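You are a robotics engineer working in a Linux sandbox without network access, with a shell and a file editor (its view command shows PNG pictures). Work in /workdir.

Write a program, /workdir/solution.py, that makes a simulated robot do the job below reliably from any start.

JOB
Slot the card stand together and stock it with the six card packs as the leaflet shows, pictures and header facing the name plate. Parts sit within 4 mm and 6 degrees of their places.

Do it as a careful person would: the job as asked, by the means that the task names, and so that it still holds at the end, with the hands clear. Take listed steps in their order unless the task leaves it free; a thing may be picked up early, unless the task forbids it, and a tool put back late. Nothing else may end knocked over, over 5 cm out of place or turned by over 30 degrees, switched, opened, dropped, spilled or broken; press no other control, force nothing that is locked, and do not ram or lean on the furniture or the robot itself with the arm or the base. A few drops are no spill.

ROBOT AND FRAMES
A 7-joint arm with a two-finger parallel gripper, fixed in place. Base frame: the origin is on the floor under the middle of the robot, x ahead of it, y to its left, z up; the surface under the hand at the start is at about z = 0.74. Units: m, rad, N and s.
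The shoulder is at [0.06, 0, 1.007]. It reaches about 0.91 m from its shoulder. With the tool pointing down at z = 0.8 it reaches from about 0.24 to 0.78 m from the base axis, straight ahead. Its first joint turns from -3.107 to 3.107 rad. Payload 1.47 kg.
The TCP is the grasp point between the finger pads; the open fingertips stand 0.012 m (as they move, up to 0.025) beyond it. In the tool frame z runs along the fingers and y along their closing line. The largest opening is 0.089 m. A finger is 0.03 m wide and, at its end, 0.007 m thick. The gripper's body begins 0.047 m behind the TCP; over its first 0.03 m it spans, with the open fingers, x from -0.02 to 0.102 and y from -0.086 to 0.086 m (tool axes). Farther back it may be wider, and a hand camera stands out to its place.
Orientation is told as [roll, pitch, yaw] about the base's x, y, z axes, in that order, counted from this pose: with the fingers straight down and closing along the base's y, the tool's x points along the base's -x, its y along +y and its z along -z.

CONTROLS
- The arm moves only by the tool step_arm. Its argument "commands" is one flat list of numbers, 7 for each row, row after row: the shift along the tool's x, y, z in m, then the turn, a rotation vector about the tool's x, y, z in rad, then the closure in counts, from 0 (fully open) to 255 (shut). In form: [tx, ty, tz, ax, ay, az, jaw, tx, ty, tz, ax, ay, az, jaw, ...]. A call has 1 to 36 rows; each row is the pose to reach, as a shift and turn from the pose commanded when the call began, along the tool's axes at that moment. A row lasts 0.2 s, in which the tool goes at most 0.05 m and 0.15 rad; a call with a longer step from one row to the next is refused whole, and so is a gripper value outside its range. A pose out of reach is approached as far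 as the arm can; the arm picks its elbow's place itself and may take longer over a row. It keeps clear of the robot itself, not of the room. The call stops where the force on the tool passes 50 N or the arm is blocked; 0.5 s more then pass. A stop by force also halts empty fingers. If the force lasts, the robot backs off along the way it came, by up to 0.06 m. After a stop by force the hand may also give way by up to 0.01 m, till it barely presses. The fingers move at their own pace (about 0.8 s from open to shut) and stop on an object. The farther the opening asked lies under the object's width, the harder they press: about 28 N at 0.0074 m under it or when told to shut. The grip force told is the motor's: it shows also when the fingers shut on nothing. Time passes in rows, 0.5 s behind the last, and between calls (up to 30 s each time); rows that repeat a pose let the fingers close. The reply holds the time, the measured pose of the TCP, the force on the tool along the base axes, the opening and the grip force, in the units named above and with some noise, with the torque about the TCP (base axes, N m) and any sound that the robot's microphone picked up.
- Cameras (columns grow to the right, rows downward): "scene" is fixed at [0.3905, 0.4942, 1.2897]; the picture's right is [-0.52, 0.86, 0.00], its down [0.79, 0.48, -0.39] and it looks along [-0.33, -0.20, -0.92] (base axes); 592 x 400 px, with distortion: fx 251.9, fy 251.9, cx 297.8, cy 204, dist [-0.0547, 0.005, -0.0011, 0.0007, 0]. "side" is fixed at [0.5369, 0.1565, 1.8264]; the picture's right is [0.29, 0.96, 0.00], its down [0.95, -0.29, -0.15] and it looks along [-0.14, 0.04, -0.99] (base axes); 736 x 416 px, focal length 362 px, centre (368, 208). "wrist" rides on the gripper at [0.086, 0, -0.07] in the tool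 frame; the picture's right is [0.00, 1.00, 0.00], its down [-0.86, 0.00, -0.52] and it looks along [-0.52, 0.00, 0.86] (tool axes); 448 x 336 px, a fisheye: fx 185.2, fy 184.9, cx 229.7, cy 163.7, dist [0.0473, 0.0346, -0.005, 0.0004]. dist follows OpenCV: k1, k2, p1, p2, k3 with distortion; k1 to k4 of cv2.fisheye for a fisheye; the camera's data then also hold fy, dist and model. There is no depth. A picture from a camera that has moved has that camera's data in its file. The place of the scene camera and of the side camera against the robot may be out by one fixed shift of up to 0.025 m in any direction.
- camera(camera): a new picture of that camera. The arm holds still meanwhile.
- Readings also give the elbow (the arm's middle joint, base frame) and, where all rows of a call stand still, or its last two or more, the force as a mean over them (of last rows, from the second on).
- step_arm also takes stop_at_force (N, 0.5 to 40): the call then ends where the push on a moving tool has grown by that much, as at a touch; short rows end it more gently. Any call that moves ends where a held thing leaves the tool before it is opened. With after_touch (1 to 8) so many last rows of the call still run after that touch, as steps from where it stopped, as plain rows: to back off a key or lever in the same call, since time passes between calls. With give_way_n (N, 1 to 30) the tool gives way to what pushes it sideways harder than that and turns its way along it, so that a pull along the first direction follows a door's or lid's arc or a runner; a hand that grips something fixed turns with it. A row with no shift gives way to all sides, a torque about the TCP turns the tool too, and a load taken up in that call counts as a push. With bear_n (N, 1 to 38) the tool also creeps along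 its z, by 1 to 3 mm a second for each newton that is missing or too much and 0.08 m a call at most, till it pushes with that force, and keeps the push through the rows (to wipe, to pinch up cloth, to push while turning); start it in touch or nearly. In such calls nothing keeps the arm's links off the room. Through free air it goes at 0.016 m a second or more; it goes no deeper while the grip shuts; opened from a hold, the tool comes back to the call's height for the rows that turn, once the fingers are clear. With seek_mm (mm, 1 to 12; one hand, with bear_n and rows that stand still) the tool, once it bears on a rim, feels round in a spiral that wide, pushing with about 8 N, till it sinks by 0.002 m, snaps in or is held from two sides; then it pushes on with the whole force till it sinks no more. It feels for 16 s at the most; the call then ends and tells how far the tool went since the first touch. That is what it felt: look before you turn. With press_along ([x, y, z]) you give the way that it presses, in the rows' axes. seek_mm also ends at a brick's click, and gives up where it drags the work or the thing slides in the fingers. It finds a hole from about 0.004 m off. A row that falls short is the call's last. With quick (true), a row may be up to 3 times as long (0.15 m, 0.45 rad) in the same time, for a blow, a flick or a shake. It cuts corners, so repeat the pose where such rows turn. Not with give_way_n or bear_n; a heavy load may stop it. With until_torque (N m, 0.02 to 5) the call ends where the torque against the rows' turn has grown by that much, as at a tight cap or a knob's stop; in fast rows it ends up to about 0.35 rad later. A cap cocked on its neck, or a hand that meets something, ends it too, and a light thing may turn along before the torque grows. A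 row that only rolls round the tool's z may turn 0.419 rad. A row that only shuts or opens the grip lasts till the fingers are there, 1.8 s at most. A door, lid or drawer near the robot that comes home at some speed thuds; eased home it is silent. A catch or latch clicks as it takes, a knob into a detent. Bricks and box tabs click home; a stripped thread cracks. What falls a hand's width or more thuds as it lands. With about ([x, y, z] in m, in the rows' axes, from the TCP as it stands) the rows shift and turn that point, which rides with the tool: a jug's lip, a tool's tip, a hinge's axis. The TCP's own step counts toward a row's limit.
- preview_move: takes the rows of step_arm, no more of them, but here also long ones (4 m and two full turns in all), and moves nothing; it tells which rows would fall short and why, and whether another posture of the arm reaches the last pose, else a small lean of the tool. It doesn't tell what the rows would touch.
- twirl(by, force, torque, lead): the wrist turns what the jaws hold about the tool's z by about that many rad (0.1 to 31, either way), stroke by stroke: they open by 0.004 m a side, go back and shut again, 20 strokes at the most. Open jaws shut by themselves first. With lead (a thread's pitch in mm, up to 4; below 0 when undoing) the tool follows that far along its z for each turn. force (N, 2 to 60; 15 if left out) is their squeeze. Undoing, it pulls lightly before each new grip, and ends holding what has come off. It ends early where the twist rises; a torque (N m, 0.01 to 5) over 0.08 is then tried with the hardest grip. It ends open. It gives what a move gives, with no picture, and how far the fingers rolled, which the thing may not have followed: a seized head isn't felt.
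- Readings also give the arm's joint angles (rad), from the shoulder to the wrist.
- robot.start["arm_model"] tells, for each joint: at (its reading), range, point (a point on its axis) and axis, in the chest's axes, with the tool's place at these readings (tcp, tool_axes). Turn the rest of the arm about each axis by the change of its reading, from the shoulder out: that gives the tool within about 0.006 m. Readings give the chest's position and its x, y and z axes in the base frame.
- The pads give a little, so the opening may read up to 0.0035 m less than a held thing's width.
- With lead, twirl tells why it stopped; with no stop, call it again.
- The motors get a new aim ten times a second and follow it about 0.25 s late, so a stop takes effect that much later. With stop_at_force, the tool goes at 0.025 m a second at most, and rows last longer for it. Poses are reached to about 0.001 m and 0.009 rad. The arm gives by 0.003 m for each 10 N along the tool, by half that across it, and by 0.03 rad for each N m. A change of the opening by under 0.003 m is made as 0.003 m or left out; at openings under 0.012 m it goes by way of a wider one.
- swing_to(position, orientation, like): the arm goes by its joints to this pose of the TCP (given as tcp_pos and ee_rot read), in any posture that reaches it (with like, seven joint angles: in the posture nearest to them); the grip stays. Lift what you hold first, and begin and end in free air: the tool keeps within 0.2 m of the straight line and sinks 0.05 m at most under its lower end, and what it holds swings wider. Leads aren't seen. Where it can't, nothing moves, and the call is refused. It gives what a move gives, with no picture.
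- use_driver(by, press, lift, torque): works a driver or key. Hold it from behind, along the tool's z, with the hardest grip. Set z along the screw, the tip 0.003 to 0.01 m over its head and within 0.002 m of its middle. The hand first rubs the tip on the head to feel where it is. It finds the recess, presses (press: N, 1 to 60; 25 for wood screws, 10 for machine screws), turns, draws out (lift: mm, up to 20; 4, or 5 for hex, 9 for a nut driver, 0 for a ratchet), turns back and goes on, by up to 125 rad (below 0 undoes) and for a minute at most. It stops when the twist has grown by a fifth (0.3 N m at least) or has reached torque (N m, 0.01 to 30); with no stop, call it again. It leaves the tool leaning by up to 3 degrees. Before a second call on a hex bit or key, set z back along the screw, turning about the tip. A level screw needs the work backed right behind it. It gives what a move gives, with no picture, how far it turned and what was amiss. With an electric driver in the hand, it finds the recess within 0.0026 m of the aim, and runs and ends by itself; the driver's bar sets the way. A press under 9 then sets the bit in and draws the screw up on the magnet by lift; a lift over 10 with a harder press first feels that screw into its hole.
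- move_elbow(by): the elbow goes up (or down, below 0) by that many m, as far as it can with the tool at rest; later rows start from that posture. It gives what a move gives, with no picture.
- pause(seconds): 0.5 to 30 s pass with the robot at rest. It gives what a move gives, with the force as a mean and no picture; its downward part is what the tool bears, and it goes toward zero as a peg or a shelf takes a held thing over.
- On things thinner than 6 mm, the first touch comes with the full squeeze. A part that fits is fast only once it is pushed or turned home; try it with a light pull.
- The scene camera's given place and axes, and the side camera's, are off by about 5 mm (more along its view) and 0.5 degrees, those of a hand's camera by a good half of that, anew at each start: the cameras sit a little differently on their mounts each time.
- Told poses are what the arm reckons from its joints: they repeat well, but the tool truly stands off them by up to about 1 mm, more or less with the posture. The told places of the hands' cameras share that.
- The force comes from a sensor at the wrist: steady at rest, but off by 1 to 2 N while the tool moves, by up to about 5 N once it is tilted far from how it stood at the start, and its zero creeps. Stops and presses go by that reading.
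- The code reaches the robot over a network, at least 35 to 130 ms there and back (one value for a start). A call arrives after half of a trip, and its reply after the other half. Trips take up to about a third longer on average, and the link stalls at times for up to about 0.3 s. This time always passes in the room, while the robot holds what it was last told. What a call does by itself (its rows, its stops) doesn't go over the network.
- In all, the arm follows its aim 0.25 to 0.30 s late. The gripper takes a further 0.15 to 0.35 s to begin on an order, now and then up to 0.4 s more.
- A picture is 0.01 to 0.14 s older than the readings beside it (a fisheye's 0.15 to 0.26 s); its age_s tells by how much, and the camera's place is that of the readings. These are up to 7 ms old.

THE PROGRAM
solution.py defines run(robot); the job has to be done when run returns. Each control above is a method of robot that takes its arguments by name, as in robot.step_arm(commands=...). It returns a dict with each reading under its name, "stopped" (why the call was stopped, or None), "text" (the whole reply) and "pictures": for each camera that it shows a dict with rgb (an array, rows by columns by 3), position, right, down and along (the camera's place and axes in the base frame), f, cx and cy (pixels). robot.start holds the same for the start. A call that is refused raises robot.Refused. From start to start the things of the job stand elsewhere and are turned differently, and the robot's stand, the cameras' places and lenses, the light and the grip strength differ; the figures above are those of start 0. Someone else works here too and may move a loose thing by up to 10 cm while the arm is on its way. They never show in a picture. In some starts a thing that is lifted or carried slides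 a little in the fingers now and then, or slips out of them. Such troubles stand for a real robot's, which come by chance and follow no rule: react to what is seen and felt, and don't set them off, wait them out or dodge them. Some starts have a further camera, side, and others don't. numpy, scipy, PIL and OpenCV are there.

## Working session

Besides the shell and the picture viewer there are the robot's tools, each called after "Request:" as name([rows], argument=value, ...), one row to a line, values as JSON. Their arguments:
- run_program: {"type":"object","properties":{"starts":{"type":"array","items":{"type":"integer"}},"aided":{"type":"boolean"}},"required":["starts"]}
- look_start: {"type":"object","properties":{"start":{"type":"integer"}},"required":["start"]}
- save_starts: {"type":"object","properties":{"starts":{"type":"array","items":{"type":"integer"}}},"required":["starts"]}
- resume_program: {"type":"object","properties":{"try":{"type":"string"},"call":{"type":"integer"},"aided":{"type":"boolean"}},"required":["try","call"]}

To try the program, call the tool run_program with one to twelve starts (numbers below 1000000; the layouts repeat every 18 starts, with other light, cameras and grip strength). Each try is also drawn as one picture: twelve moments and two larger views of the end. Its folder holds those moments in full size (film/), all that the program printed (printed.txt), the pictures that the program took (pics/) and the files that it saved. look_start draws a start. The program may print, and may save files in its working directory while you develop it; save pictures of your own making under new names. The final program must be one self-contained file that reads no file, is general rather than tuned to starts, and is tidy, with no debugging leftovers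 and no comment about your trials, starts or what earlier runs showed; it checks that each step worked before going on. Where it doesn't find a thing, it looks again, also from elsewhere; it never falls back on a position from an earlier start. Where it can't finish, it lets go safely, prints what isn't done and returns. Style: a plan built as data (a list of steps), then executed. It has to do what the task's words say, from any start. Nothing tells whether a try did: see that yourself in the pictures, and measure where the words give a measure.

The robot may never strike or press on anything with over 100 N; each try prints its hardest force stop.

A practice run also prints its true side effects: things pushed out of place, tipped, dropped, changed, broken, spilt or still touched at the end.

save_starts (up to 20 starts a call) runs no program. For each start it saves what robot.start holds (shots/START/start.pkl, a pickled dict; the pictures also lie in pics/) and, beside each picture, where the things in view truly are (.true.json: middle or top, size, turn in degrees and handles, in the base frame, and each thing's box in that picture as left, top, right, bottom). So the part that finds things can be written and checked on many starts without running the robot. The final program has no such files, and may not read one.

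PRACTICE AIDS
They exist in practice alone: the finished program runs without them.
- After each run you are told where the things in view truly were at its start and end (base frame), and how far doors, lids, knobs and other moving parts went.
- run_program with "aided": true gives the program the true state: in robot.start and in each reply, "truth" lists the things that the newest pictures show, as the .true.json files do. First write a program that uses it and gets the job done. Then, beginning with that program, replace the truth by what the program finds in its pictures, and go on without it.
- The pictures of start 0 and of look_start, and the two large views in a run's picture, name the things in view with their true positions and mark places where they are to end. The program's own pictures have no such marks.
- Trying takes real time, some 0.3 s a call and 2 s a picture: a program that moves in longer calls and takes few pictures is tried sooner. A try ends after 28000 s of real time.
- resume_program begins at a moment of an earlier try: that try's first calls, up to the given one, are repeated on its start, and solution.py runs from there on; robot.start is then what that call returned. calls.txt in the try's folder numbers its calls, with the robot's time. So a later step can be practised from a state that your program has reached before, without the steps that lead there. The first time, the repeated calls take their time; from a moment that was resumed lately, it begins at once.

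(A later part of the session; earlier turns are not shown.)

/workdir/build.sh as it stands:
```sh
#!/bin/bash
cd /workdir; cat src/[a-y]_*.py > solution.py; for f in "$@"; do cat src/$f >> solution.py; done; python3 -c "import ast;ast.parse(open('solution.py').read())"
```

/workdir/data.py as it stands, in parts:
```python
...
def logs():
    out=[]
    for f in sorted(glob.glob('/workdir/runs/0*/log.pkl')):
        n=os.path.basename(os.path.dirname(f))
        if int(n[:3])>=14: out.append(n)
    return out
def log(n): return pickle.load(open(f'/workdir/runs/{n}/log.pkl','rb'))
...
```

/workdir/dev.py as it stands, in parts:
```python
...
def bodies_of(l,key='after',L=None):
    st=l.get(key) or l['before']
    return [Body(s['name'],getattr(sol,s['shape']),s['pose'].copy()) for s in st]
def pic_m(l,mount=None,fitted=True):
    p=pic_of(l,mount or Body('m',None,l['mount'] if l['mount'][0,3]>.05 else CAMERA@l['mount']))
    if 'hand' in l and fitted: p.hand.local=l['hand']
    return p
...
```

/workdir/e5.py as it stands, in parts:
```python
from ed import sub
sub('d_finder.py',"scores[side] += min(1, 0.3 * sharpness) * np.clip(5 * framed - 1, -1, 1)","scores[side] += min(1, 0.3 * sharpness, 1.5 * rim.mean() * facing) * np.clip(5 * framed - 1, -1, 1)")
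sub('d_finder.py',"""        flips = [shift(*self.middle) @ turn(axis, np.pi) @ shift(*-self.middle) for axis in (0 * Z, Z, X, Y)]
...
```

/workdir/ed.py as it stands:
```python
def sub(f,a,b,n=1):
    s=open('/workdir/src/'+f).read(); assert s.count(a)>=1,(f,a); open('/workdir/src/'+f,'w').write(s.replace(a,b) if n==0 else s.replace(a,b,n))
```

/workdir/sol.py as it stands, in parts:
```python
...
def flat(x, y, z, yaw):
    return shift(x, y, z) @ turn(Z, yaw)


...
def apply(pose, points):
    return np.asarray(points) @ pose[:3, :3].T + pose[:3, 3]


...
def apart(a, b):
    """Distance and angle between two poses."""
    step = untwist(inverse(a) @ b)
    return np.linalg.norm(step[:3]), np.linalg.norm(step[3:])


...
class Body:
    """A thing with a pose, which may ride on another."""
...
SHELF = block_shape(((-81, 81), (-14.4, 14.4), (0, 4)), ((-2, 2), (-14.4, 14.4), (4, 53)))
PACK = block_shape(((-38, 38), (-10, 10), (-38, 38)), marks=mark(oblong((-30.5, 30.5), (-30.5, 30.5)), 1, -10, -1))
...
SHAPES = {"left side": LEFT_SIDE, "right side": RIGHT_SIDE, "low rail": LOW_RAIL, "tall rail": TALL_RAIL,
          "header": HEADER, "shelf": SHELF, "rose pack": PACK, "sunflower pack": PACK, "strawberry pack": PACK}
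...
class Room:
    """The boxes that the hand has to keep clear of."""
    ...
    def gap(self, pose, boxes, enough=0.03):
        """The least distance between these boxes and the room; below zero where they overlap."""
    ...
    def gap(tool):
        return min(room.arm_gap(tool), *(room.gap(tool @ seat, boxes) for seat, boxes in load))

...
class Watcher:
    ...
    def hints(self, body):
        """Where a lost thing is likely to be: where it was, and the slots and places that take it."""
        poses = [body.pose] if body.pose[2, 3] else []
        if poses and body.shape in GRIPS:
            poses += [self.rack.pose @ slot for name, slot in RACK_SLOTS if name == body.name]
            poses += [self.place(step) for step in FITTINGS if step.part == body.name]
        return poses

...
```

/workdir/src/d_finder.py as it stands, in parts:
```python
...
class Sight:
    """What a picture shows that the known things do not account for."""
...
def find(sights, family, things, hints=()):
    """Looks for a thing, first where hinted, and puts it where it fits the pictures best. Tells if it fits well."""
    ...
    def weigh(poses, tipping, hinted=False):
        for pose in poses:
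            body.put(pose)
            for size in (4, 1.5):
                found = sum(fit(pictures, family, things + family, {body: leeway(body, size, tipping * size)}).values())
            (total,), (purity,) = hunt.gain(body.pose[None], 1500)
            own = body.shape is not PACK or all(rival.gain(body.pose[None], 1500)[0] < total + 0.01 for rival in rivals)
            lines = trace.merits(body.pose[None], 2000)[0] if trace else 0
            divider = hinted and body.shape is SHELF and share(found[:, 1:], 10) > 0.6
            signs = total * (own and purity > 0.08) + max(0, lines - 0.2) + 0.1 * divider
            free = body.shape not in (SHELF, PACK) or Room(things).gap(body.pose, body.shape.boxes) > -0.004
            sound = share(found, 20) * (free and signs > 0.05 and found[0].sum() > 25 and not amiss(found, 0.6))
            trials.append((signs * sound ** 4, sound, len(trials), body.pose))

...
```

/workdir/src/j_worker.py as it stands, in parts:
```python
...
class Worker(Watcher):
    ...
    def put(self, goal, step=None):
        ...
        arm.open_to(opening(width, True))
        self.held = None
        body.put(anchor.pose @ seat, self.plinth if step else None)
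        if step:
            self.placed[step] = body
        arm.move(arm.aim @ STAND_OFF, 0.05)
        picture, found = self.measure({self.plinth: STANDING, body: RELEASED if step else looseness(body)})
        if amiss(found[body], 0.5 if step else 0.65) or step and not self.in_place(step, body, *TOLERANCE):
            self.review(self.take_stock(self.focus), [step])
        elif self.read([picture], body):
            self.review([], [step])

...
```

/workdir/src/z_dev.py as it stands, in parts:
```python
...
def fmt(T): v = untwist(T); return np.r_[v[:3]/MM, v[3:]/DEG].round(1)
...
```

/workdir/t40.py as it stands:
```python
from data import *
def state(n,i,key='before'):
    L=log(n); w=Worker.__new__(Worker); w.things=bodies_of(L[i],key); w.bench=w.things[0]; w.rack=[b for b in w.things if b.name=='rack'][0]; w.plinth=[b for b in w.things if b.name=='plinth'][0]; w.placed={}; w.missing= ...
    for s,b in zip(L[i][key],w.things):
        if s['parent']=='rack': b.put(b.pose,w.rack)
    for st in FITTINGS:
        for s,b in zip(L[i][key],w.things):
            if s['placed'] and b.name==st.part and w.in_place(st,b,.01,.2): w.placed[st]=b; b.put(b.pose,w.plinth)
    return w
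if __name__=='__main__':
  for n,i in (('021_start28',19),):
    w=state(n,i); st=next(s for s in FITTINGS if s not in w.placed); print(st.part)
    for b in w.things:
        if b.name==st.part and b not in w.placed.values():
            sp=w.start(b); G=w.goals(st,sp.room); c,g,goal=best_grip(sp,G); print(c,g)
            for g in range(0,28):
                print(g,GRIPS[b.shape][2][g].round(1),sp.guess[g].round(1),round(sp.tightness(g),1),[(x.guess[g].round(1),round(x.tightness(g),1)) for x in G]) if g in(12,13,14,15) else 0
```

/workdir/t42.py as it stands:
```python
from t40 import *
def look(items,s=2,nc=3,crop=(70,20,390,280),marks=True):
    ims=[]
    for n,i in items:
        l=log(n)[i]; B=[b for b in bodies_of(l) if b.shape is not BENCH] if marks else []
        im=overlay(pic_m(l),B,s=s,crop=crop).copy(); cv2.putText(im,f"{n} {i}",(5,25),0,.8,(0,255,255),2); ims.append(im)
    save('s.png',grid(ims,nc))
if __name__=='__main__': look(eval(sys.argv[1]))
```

```bash
cd /workdir; sed -n '/^move shelf/,$p' runs/040_start83/detail.txt | grep -v '^  feel False' | cut -c1-170 | head -90
```

```text
move shelf final w4 lean 15>15
60 t460 take shelf 0.98/99 d[0.0 0.2 0.0 -0.0 -0.1 -0.2] hand[-0.2 -1.5 2.1] shelf:0.78
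61 t465 take shelf 0.97/133 d[0.3 0.6 -0.2 0.2 -0.2 0.1] hand[-0.9 -1.8 1.4] shelf:0.65
** fake slide shelf 4
62 t487 measure_load shelf 0.96/230 d[-0.2 0.7 -3.2 -0.1 0.3 -0.2] hand[-0.8 -0.7 -0.1] 
63 t490 measure_load shelf 0.97/230 d[0.0 0.1 0.0 0.1 0.1 -0.0] hand[-0.5 -0.7 0.7] 
  feel True -1.9 0.1 -7.7 -0.1 0.1 0.0 | -0.5 0.2 1.5
64 t499 put shelf 0.95/77 d[-0.2 -0.6 1.2 -0.2 -0.1 0.1] hand[-0.4 -0.4 -0.0] 
move shelf final w4 lean 15>15
65 t511 take shelf 0.97/113 d[-1.6 -0.0 0.1 -0.0 0.0 0.1] hand[-0.7 -1.4 1.7] 
66 t516 take shelf 0.98/229 d[0.2 -0.7 1.0 0.3 -0.0 -0.0] hand[-0.8 -1.8 0.9] 
** fake slide shelf 5
67 t536 measure_load shelf 0.95/233 d[0.2 0.8 -4.5 0.2 -0.1 0.0] hand[-0.3 -0.5 0.5] 
68 t539 measure_load shelf 0.97/231 d[-0.1 -0.1 -0.3 -0.0 0.1 -0.1] hand[-0.1 -0.8 0.4] 
  feel True -2.3 0.7 -7.4 -0.1 -0.1 -0.0 | 0.1 -0.1 1.0
69 t547 put shelf 0.77/77 d[0.3 -0.2 0.6 -0.0 0.0 -0.2] hand[0.3 -0.4 0.1] 
move shelf final w4 lean 0>0
70 t554 take shelf 0.96/109 d[-0.2 -0.3 0.1 -0.0 0.1 -0.0] hand[-0.2 -0.2 1.0] 
71 t559 take shelf 0.97/86 d[0.2 0.5 -0.6 0.0 -0.1 -0.2] hand[-0.0 -0.2 0.7] 
** fake slide shelf 4
72 t571 measure_load shelf 0.94/88 d[0.1 0.1 -3.9 -0.0 0.2 0.0] hand[0.7 -0.6 0.4] 
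  >> 573.9 ['stopped in row 7: the held thing left the tool; the commanded pose is now the measured one'] stopped in row 7: the held thing left the tool; the commanded po
** t574 #73 TROUBLE the part slipped out of the fingers shelf z0.892
   at ['attempt', 'install', 'advance', 'shift_part', 'shift_part', 'put', 'go_down', 'feel2', 'feel', '<genexpr>', 'send']
** lose shelf
adjust 3 #76 2.0 -0.2 -0.4 -0.2 0.2 0.0 rack:0.99 low :0.43 tall:0.75 tall:0.86 left:0.82 righ:0.86 head:0.93 plin:0.98 stra:0.83 stra:0.97 sunf:0.50 sunf:0.91 rose:0.96 
  find shelf True 3 0.91/187 0s [ 516.1  178.7  838.6    0.4   -0.6 -138.4]
adjust 3 #76 2.0 -0.2 -0.4 -0.2 0.2 0.0 rack:0.99 low :0.43 tall:0.75 tall:0.86 left:0.82 righ:0.86 head:0.92 plin:0.98 stra:0.83 stra:0.97 sunf:0.50 sunf:0.91 rose:0.96 
move shelf final w4 lean 16>15
76 t602 take shelf 0.89/55 d[-0.2 0.2 0.3 -0.3 0.1 -0.4] hand[-0.6 -0.1 1.0] low rail:0.51
77 t607 take shelf 0.00/0 d[0.0 0.0 0.0 0.0 0.0 0.0] hand[-0.4 -0.3 0.8] low rail:0.49
** fake slide shelf 2
78 t619 measure_load shelf 0.98/225 d[0.1 -0.2 -2.3 -0.2 -0.2 0.1] hand[-1.0 -0.4 1.0] 
  feel True 7.2 0.5 -17.5 -0.0 0.3 -0.1 | -0.7 0.5 0.9
79 t624 measure_load shelf 0.60/210 d[0.1 1.5 5.4 -0.7 0.1 -0.1] hand[-1.3 -0.3 0.6] tall rail:0.26
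** swung shelf -0.1 -4.4 -13.9 -14.5 0.3 0.1
80 t628 measure_load shelf 0.70/239 d[-0.0 -0.2 -11.9 -0.4 0.1 0.0] hand[-0.9 -0.5 1.3] 
** swung shelf -0.4 -5.7 -6.0 -11.5 0.1 -0.3
  feel True -26.6 -0.7 -32.6 -0.0 -0.1 0.0 | -2.4 1.0 2.5
81 t635 measure_load shelf 0.53/231 d[-0.2 0.1 1.8 -0.1 0.0 -0.0] hand[-1.6 -0.4 1.0] 
** swung shelf -0.2 1.7 -7.5 -12.2 0.1 -0.6
82 t640 measure_load shelf 0.90/235 d[0.7 -0.1 -7.2 -0.4 -0.2 0.3] hand[-0.7 -0.5 0.8] 
  feel True -24.2 -0.6 -17.9 -0.2 -0.3 0.2 | -0.9 -0.8 1.9
83 t646 measure_load shelf 0.72/235 d[-0.5 0.3 0.2 -0.5 0.7 -0.3] hand[-1.2 -0.3 0.3] 
84 t650 measure_load shelf 0.80/239 d[-0.0 -0.2 -8.8 -0.1 -1.3 0.4] hand[-0.9 -0.6 1.1] 
  feel True -10.6 -0.2 -9.2 -0.0 0.1 -0.2 | -0.9 -0.9 1.5
85 t659 put shelf 0.48/19 d[-1.6 -0.1 -1.0 0.1 -0.9 -0.2] hand[-2.4 -0.3 1.6] shelf:0.08
move rose pack final w76 lean 15>15
86 t672 take rose pack 0.98/217 d[1.0 0.3 -0.1 -0.1 -0.0 -0.3] hand[-1.0 -1.4 0.9] 
87 t676 take rose pack 0.92/214 d[-0.3 1.2 0.7 -0.4 0.1 -0.0] hand[-0.8 -1.9 1.1] 
88 t695 measure_load rose pack 0.72/216 d[-0.1 1.7 -6.8 0.3 0.2 0.2] hand[-1.4 -0.0 0.1] 
** swung rose pack 0.2 2.7 -5.8 3.4 -0.2 -0.3
89 t698 measure_load rose pack 0.99/213 d[-0.0 -0.0 0.0 0.0 0.1 -0.0] hand[-1.3 0.3 0.4] low rail:0.26,shelf:0.43
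90 t706 put rose pack 0.35/153 d[-1.0 1.5 4.2 -0.5 -0.6 0.1] hand[-0.7 0.3 0.5] low rail:0.41,shelf:0.18,shelf:0.34
adjust 3 #94 2.0 -0.2 -0.4 -0.2 0.2 0.0 rack:0.99 low :0.40 tall:0.81 tall:0.93 left:0.73 righ:0.69 head:0.89 plin:0.97 stra:0.94 stra:0.94 sunf:0.94 sunf:0.95 rose:0.94 
** lose rose pack
  find rose pack False 3 0.60/112 2s [379.8 568.1 860.   60.4 129.4  66.1]
  find rose pack False 7 0.63/238 4s [ 372.7  566.4  837.    60.2   38.1 -160.5]
  find rose pack True 13 0.95/142 5s [ 505.6  173.3  802.3  103.9   40.6 -102.6]
adjust 13 #104 2.0 -0.2 -0.4 -0.2 0.2 0.0 rack:1.00 low :0.43 tall:0.85 tall:0.92 left:0.75 righ:0.78 head:0.93 plin:0.96 stra:0.97 stra:0.98 sunf:0.98 sunf:0.95 rose:0.9
** review rose pack redo []
move rose pack final w76 lean 0>0
104 t802 take rose pack 0.99/192 d[-0.3 -0.3 -0.1 0.1 0.0 -0.1] hand[-0.2 0.0 0.9] 
105 t808 take rose pack 0.99/200 d[-0.2 0.4 -1.1 -0.2 0.1 0.0] hand[-0.2 0.2 0.9] 
106 t816 measure_load rose pack 0.99/200 d[-0.1 0.2 0.0 -0.4 -0.0 0.1] hand[-0.4 -0.1 0.4] low rail:0.42,shelf:0.26
107 t819 measure_load rose pack 0.99/201 d[-0.0 0.1 -0.1 -0.2 0.1 0.0] hand[0.3 -0.0 0.4] low rail:0.26,shelf:0.33,shelf:0.26
108 t828 put rose pack 0.93/133 d[-0.5 0.1 -5.1 0.6 -1.5 0.5] hand[0.0 -0.2 0.5] low rail:0.19,shelf:0.14,shelf:0.26
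adjust 3 #112 2.0 -0.2 -0.4 -0.2 0.2 0.0 rack:0.99 low :0.34 tall:0.75 tall:0.86 left:0.64 righ:0.84 head:0.91 plin:0.95 stra:0.97 stra:0.94 sunf:0.94 sunf:0.97 rose:0.98
adjust 3 #112 2.0 -0.2 -0.4 -0.2 0.2 0.0 rack:0.99 low :0.34 tall:0.74 tall:0.86 left:0.64 righ:0.84 head:0.91 plin:0.95 stra:0.97 stra:0.94 sunf:0.94 sunf:0.97 rose:0.98
** review rose pack redo ['rose pack']
move rose pack final w76 lean 2>0
112 t851 take rose pack 0.98/134 d[0.1 -0.3 -0.2 0.3 -0.1 -0.3] hand[0.0 -0.1 1.1] low rail:0.11,shelf:0.36,shelf:0.27
113 t857 take rose pack 0.97/125 d[-0.1 0.6 -1.1 -0.2 -0.3 0.2] hand[-0.1 -0.0 0.9] low rail:0.20,shelf:0.20,shelf:0.12
114 t862 measure_load rose pack 0.97/203 d[0.0 -0.0 -0.6 -0.6 -0.1 0.1] hand[-0.3 0.5 0.4] low rail:0.46,shelf:0.18
115 t865 measure_load rose pack 0.97/203 d[-0.0 -0.0 -0.1 -0.3 -0.1 0.0] hand[0.3 0.6 0.4] low rail:0.17,shelf:0.40,shelf:0.22
116 t874 put rose pack 0.97/134 d[-0.3 -0.3 -5.1 0.4 -1.6 0.4] hand[-0.3 0.3 0.5] low rail:0.11,shelf:0.28,shelf:0.14
** t874 #117 TROUBLE no rose pack can be taken None z0.967
   at ['attempt', 'install']
adjust 3 #120 2.0 -0.2 -0.4 -0.2 0.2 0.0 rack:0.99 low :0.33 tall:0.80 tall:0.86 left:0.63 righ:0.82 head:0.97 plin:0.96 stra:0.91 stra:0.92 sunf:0.89 sunf:0.91 rose:0.98
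adjust 3 #120 2.0 -0.2 -0.4 -0.2 0.2 0.0 rack:0.99 low :0.37 tall:0.81 tall:0.85 left:0.62 righ:0.82 head:0.96 plin:0.96 stra:0.91 stra:0.93 sunf:0.87 sunf:0.92 rose:0.98
** t921 #120 TROUBLE no rose pack can be taken None z1.097
   at ['attempt', 'install']
adjust 3 #123 2.0 -0.2 -0.4 -0.2 0.2 0.0 rack:0.99 low :0.35 tall:0.87 tall:0.88 left:0.69 righ:0.69 head:0.94 plin:0.96 stra:0.95 stra:0.94 sunf:0.97 sunf:0.92 rose:0.95
adjust 3 #123 2.0 -0.2 -0.4 -0.2 0.2 0.0 rack:0.99 low :0.35 tall:0.87 tall:0.88 left:0.67 righ:0.71 head:0.94 plin:0.94 stra:0.94 stra:0.94 sunf:0.97 sunf:0.92 rose:0.95
** t968 #123 TROUBLE no rose pack can be taken None z1.097
   at ['attempt', 'install']
adjust 3 #126 2.0 -0.2 -0.4 -0.2 0.2 0.0 rack:0.99 low :0.36 tall:0.74 tall:0.88 left:0.63 righ:0.84 head:0.93 plin:0.95 stra:0.95 stra:0.95 sunf:0.94 sunf:0.96 rose:0.98
adjust 3 #126 2.0 -0.2 -0.4 -0.2 0.2 0.0 rack:0.99 low :0.36 tall:0.74 tall:0.87 left:0.64 righ:0.83 head:0.94 plin:0.95 stra:0.95 stra:0.95 sunf:0.94 sunf:0.96 rose:0.98
** t1014 #126 TROUBLE no rose pack can be taken None z1.097
   at ['attempt', 'install']
```

```bash
cd /workdir; python - <<'E'
from ed import sub
sub('d_finder.py','''            free = body.shape not in (SHELF, PACK) or Room(things).gap(body.pose, body.shape.boxes) > -0.004
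''','''            free = body.shape not in (SHELF, PACK) or Room(things).gap(body.pose, body.shape.boxes) > -0.004
            free &= all(apart(other.pose, body.pose)[0] > 0.01 for other in things if other.shape is body.shape)
''')
E
cat > t69.py <<'E'
# replays find with the program's hints: run i j name
from t40 import *
import time
def episode(n,i,j,name='shelf'):
    L=log(n); w=state(n,i); P=[pic_m(L[k]) for k in range(i,j)]; white=L[-1]['white']
    S=[Sight(p,white,w.things) for p in P]; b=Body(name,SHAPES[name],flat(.5,0,.746,0)); t=time.time()
    r=find(S,[b],w.things,w.hints(b))
    print(n,i,j,name,r,f'{time.time()-t:.0f}s',fmt(b.pose),'mid',apply(b.pose,(0,0,.0265) if name=='shelf' else (0,0,0)),'truth',[(t['centre'],t['tilt']) for t in L[i+1]['truth'] or [] if name.split()[0] in t['name']])
    return P,w,b
if __name__=='__main__':
    for e in eval(sys.argv[1]): episode(*e)
E
python t69.py "[('036_start109',39,42),('036_start109',39,46),('040_start83',73,76)]"; python t42.py "[('040_start83',i) for i in (72,73,74,75,76,78)]"
```

```text
036_start109 39 42 shelf True 0s [ 270.13  316.04  839.48   -0.29   -0.14 -141.43] mid [0.27  0.316 0.866] truth [([0.271, 0.316, 0.865], 0), ([0.588, 0.32, 0.772], 0), ([0.349, 0.566, 0.772], 0)]
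036_start109 39 46 shelf True 1s [ 270.71  316.44  843.76 -169.32  -58.88    1.58] mid [0.27  0.317 0.817] truth [([0.271, 0.316, 0.865], 0), ([0.588, 0.32, 0.772], 0), ([0.349, 0.566, 0.772], 0)]
040_start83 73 76 shelf True 2s [ 464.31  243.2   804.7    -7.14   21.37 -133.09] mid [0.47  0.237 0.83 ] truth [([0.516, 0.18, 0.864], 0), ([0.494, 0.206, 0.83], 0), ([0.47, 0.237, 0.829], 19)]
```

View /workdir/v/s.png

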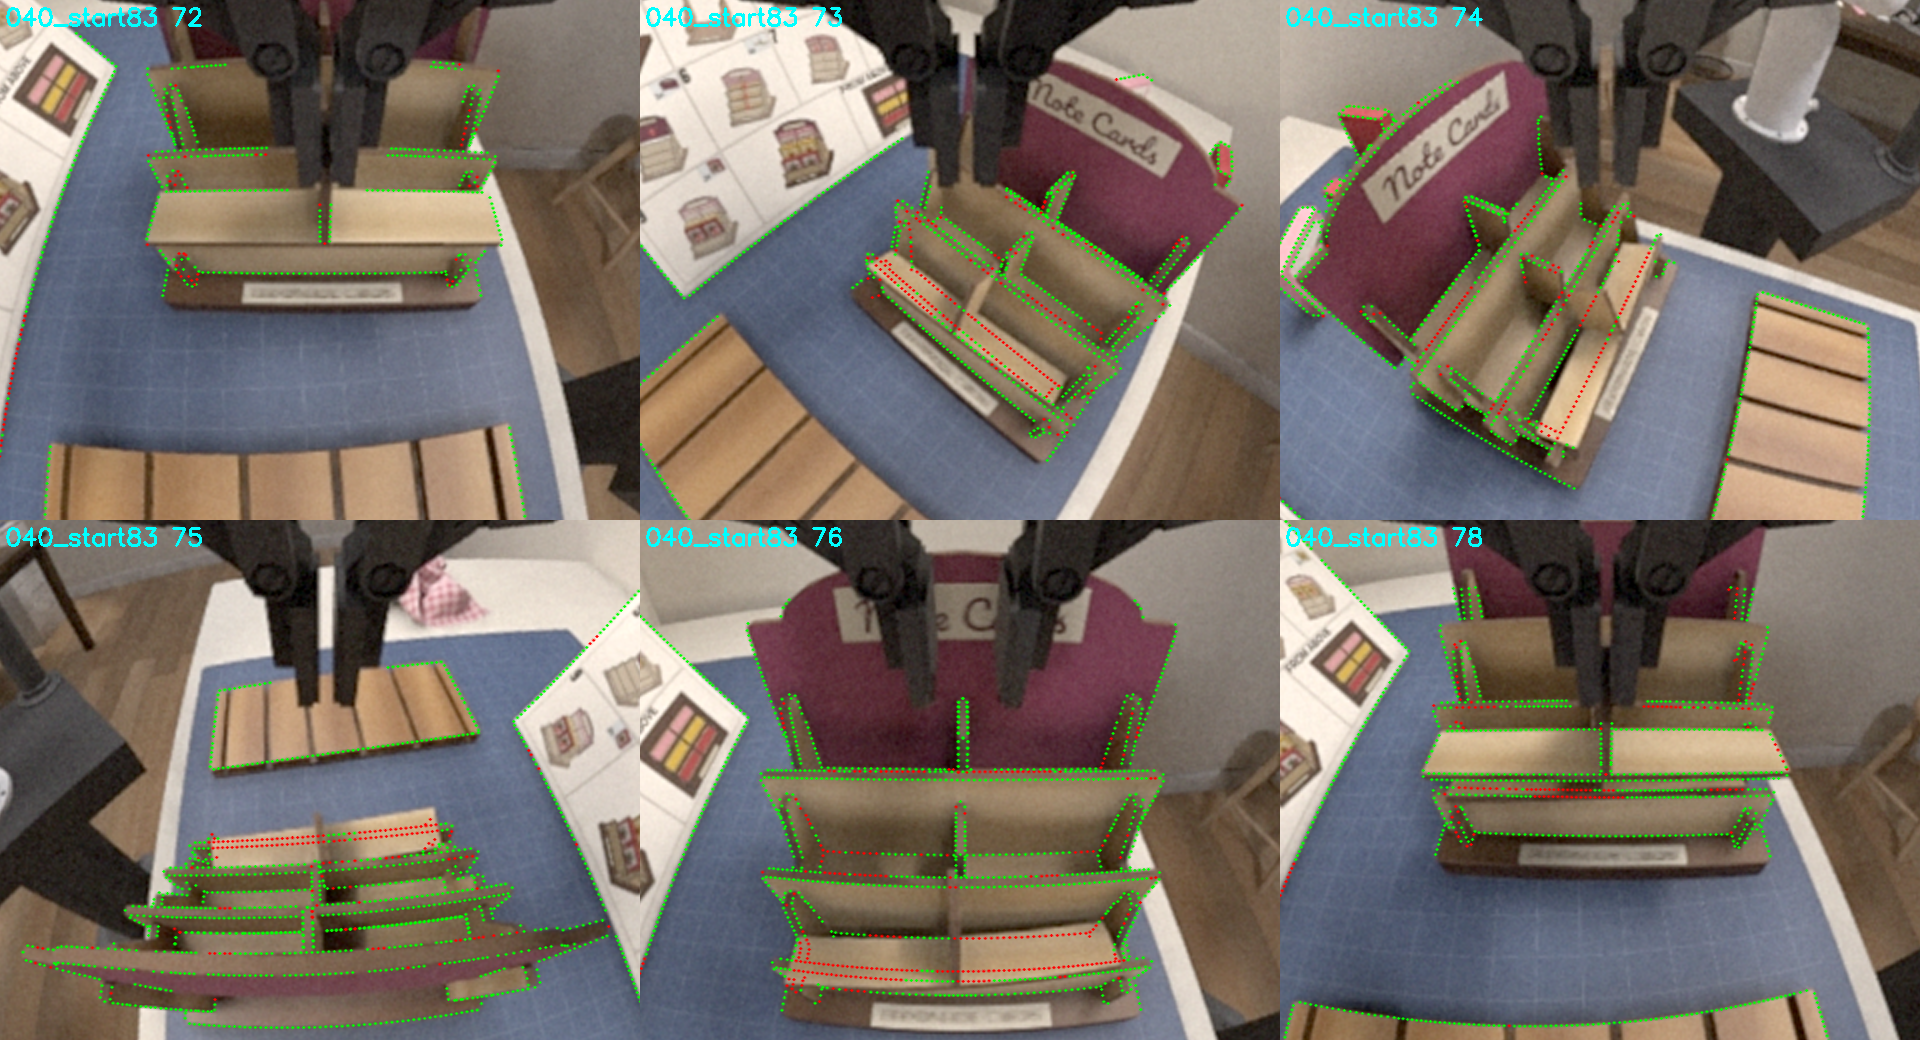

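```bash
cd /workdir; python - <<'E'
from ed import sub
sub('d_finder.py','+ 0.1 * divider','+ 0.5 * divider')
E
python t69.py "[('036_start109',39,42),('036_start109',39,46),('036_start109',39,52),('040_start83',73,76)]"; awk 'length>120' src/[a-y]_*.py
cat > t70.py <<'E'
# all take_stock episodes in which a shelf was missing: does find get it right?
from t69 import *
for n in logs():
    if int(n[:3])<20: continue
    L=log(n); i=0
    while i<len(L):
        if L[i]['tag']!='take_stock': i+=1; continue
        j=i
        while j<len(L) and L[j]['tag']=='take_stock': j+=1
        B=bodies_of(L[i],'before'); sh=[b for b in B if b.name=='shelf']
        if len(sh)==2 and j-i>=3 and n not in('036_start109',):
            try:
                w=state(n,i); tr=[t['centre'] for l in L[i:j] for t in l['truth'] or [] if 'shelf' in t['name']]
                P=[pic_m(L[k]) for k in range(i,min(j,i+7))]; S=[Sight(p,L[-1]['white'],w.things) for p in P]
                b=Body('shelf',SHELF,flat(.5,0,.746,0)); r=find(S,[b],w.things,w.hints(b)); m=apply(b.pose,(0,0,.0265))
                print(n,i,len(P),r,'err',round(1e3*min(np.linalg.norm(m-t) for t in tr),1) if tr else None,'z',round(m[2],3),flush=True)
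            except Exception as e: print(n,i,'x',repr(e)[:60])
        i=j
E
timeout 500 python t70.py
```

```text
036_start109 39 42 shelf True 0s [ 270.13  316.04  839.48   -0.29   -0.14 -141.43] mid [0.27  0.316 0.866] truth [([0.271, 0.316, 0.865], 0), ([0.588, 0.32, 0.772], 0), ([0.349, 0.566, 0.772], 0)]
036_start109 39 46 shelf True 1s [ 270.25  316.05  839.35    0.14   -0.42 -141.36] mid [0.27  0.316 0.866] truth [([0.271, 0.316, 0.865], 0), ([0.588, 0.32, 0.772], 0), ([0.349, 0.566, 0.772], 0)]
036_start109 39 52 shelf True 2s [ 270.19  316.08  839.61    0.15   -0.53 -141.37] mid [0.27  0.316 0.866] truth [([0.271, 0.316, 0.865], 0), ([0.588, 0.32, 0.772], 0), ([0.349, 0.566, 0.772], 0)]
040_start83 73 76 shelf True 2s [ 464.31  243.2   804.7    -7.14   21.37 -133.09] mid [0.47  0.237 0.83 ] truth [([0.516, 0.18, 0.864], 0), ([0.494, 0.206, 0.83], 0), ([0.47, 0.237, 0.829], 19)]
020_start14 17 7 True err 2.1 z 0.779
020_start17 13 3 True err 3.1 z 0.773
020_start17 37 3 True err 1.5 z 0.773
020_start17 55 3 True err 0.8 z 0.773
021_start19 42 3 True err 0.9 z 0.773
021_start19 47 3 True err 1.5 z 0.773
021_start21 42 3 True err 1.4 z 0.773
021_start23 42 3 True err 2.4 z 0.774
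021_start23 47 3 True err 2.2 z 0.774
021_start23 62 3 True err 1.7 z 0.76
021_start24 43 3 True err 1.2 z 0.778
021_start24 61 3 True err 0.9 z 0.773
021_start24 66 3 True err 1.1 z 0.773
021_start24 73 7 True err 1.0 z 0.822
024_start40 42 3 True err 1.2 z 0.773
024_start40 51 3 True err 0.8 z 0.773
024_start44 50 3 True err 1.8 z 0.773
025_start55 47 3 True err 1.5 z 0.773
025_start57 42 3 True err 1.1 z 0.761
025_start59 49 3 True err 1.4 z 0.83
025_start60 20 3 True err 2.3 z 0.773
025_start60 58 3 True err 2.3 z 0.774
025_start65 45 3 True err 1.5 z 0.773
025_start65 55 3 True err 1.2 z 0.773
025_start65 60 3 True err 1.3 z 0.823
025_start66 54 3 True err 1.3 z 0.773
025_start66 67 7 True err 1.7 z 0.769
025_start66 154 7 False err 120.1 z 0.767
025_start69 37 3 True err 1.0 z 0.77
029_start70 56 3 True err 2.2 z 0.76
029_start70 69 3 True err 3.1 z 0.774
029_start73 43 3 True err 1.5 z 0.769
029_start76 16 3 True err 1.3 z 0.773
029_start76 41 3 True err 1.0 z 0.773
029_start76 55 3 True err 2.4 z 0.773
029_start79 47 7 True err 2.5 z 0.773
030_start79 13 3 True err 2.0 z 0.773
030_start80 46 3 True err 1.8 z 0.773
030_start80 50 3 True err 1.9 z 0.773
034_start71 12 3 True err 2.1 z 0.773
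034_start71 16 3 True err 2.2 z 0.774
040_start83 73 3 True err 1.0 z 0.83
```

```bash
cd /workdir; rm -rf src_bak_ctx8; cp -r src src_bak_ctx8; ./build.sh z_dev.py
```

```text
(no output)
```

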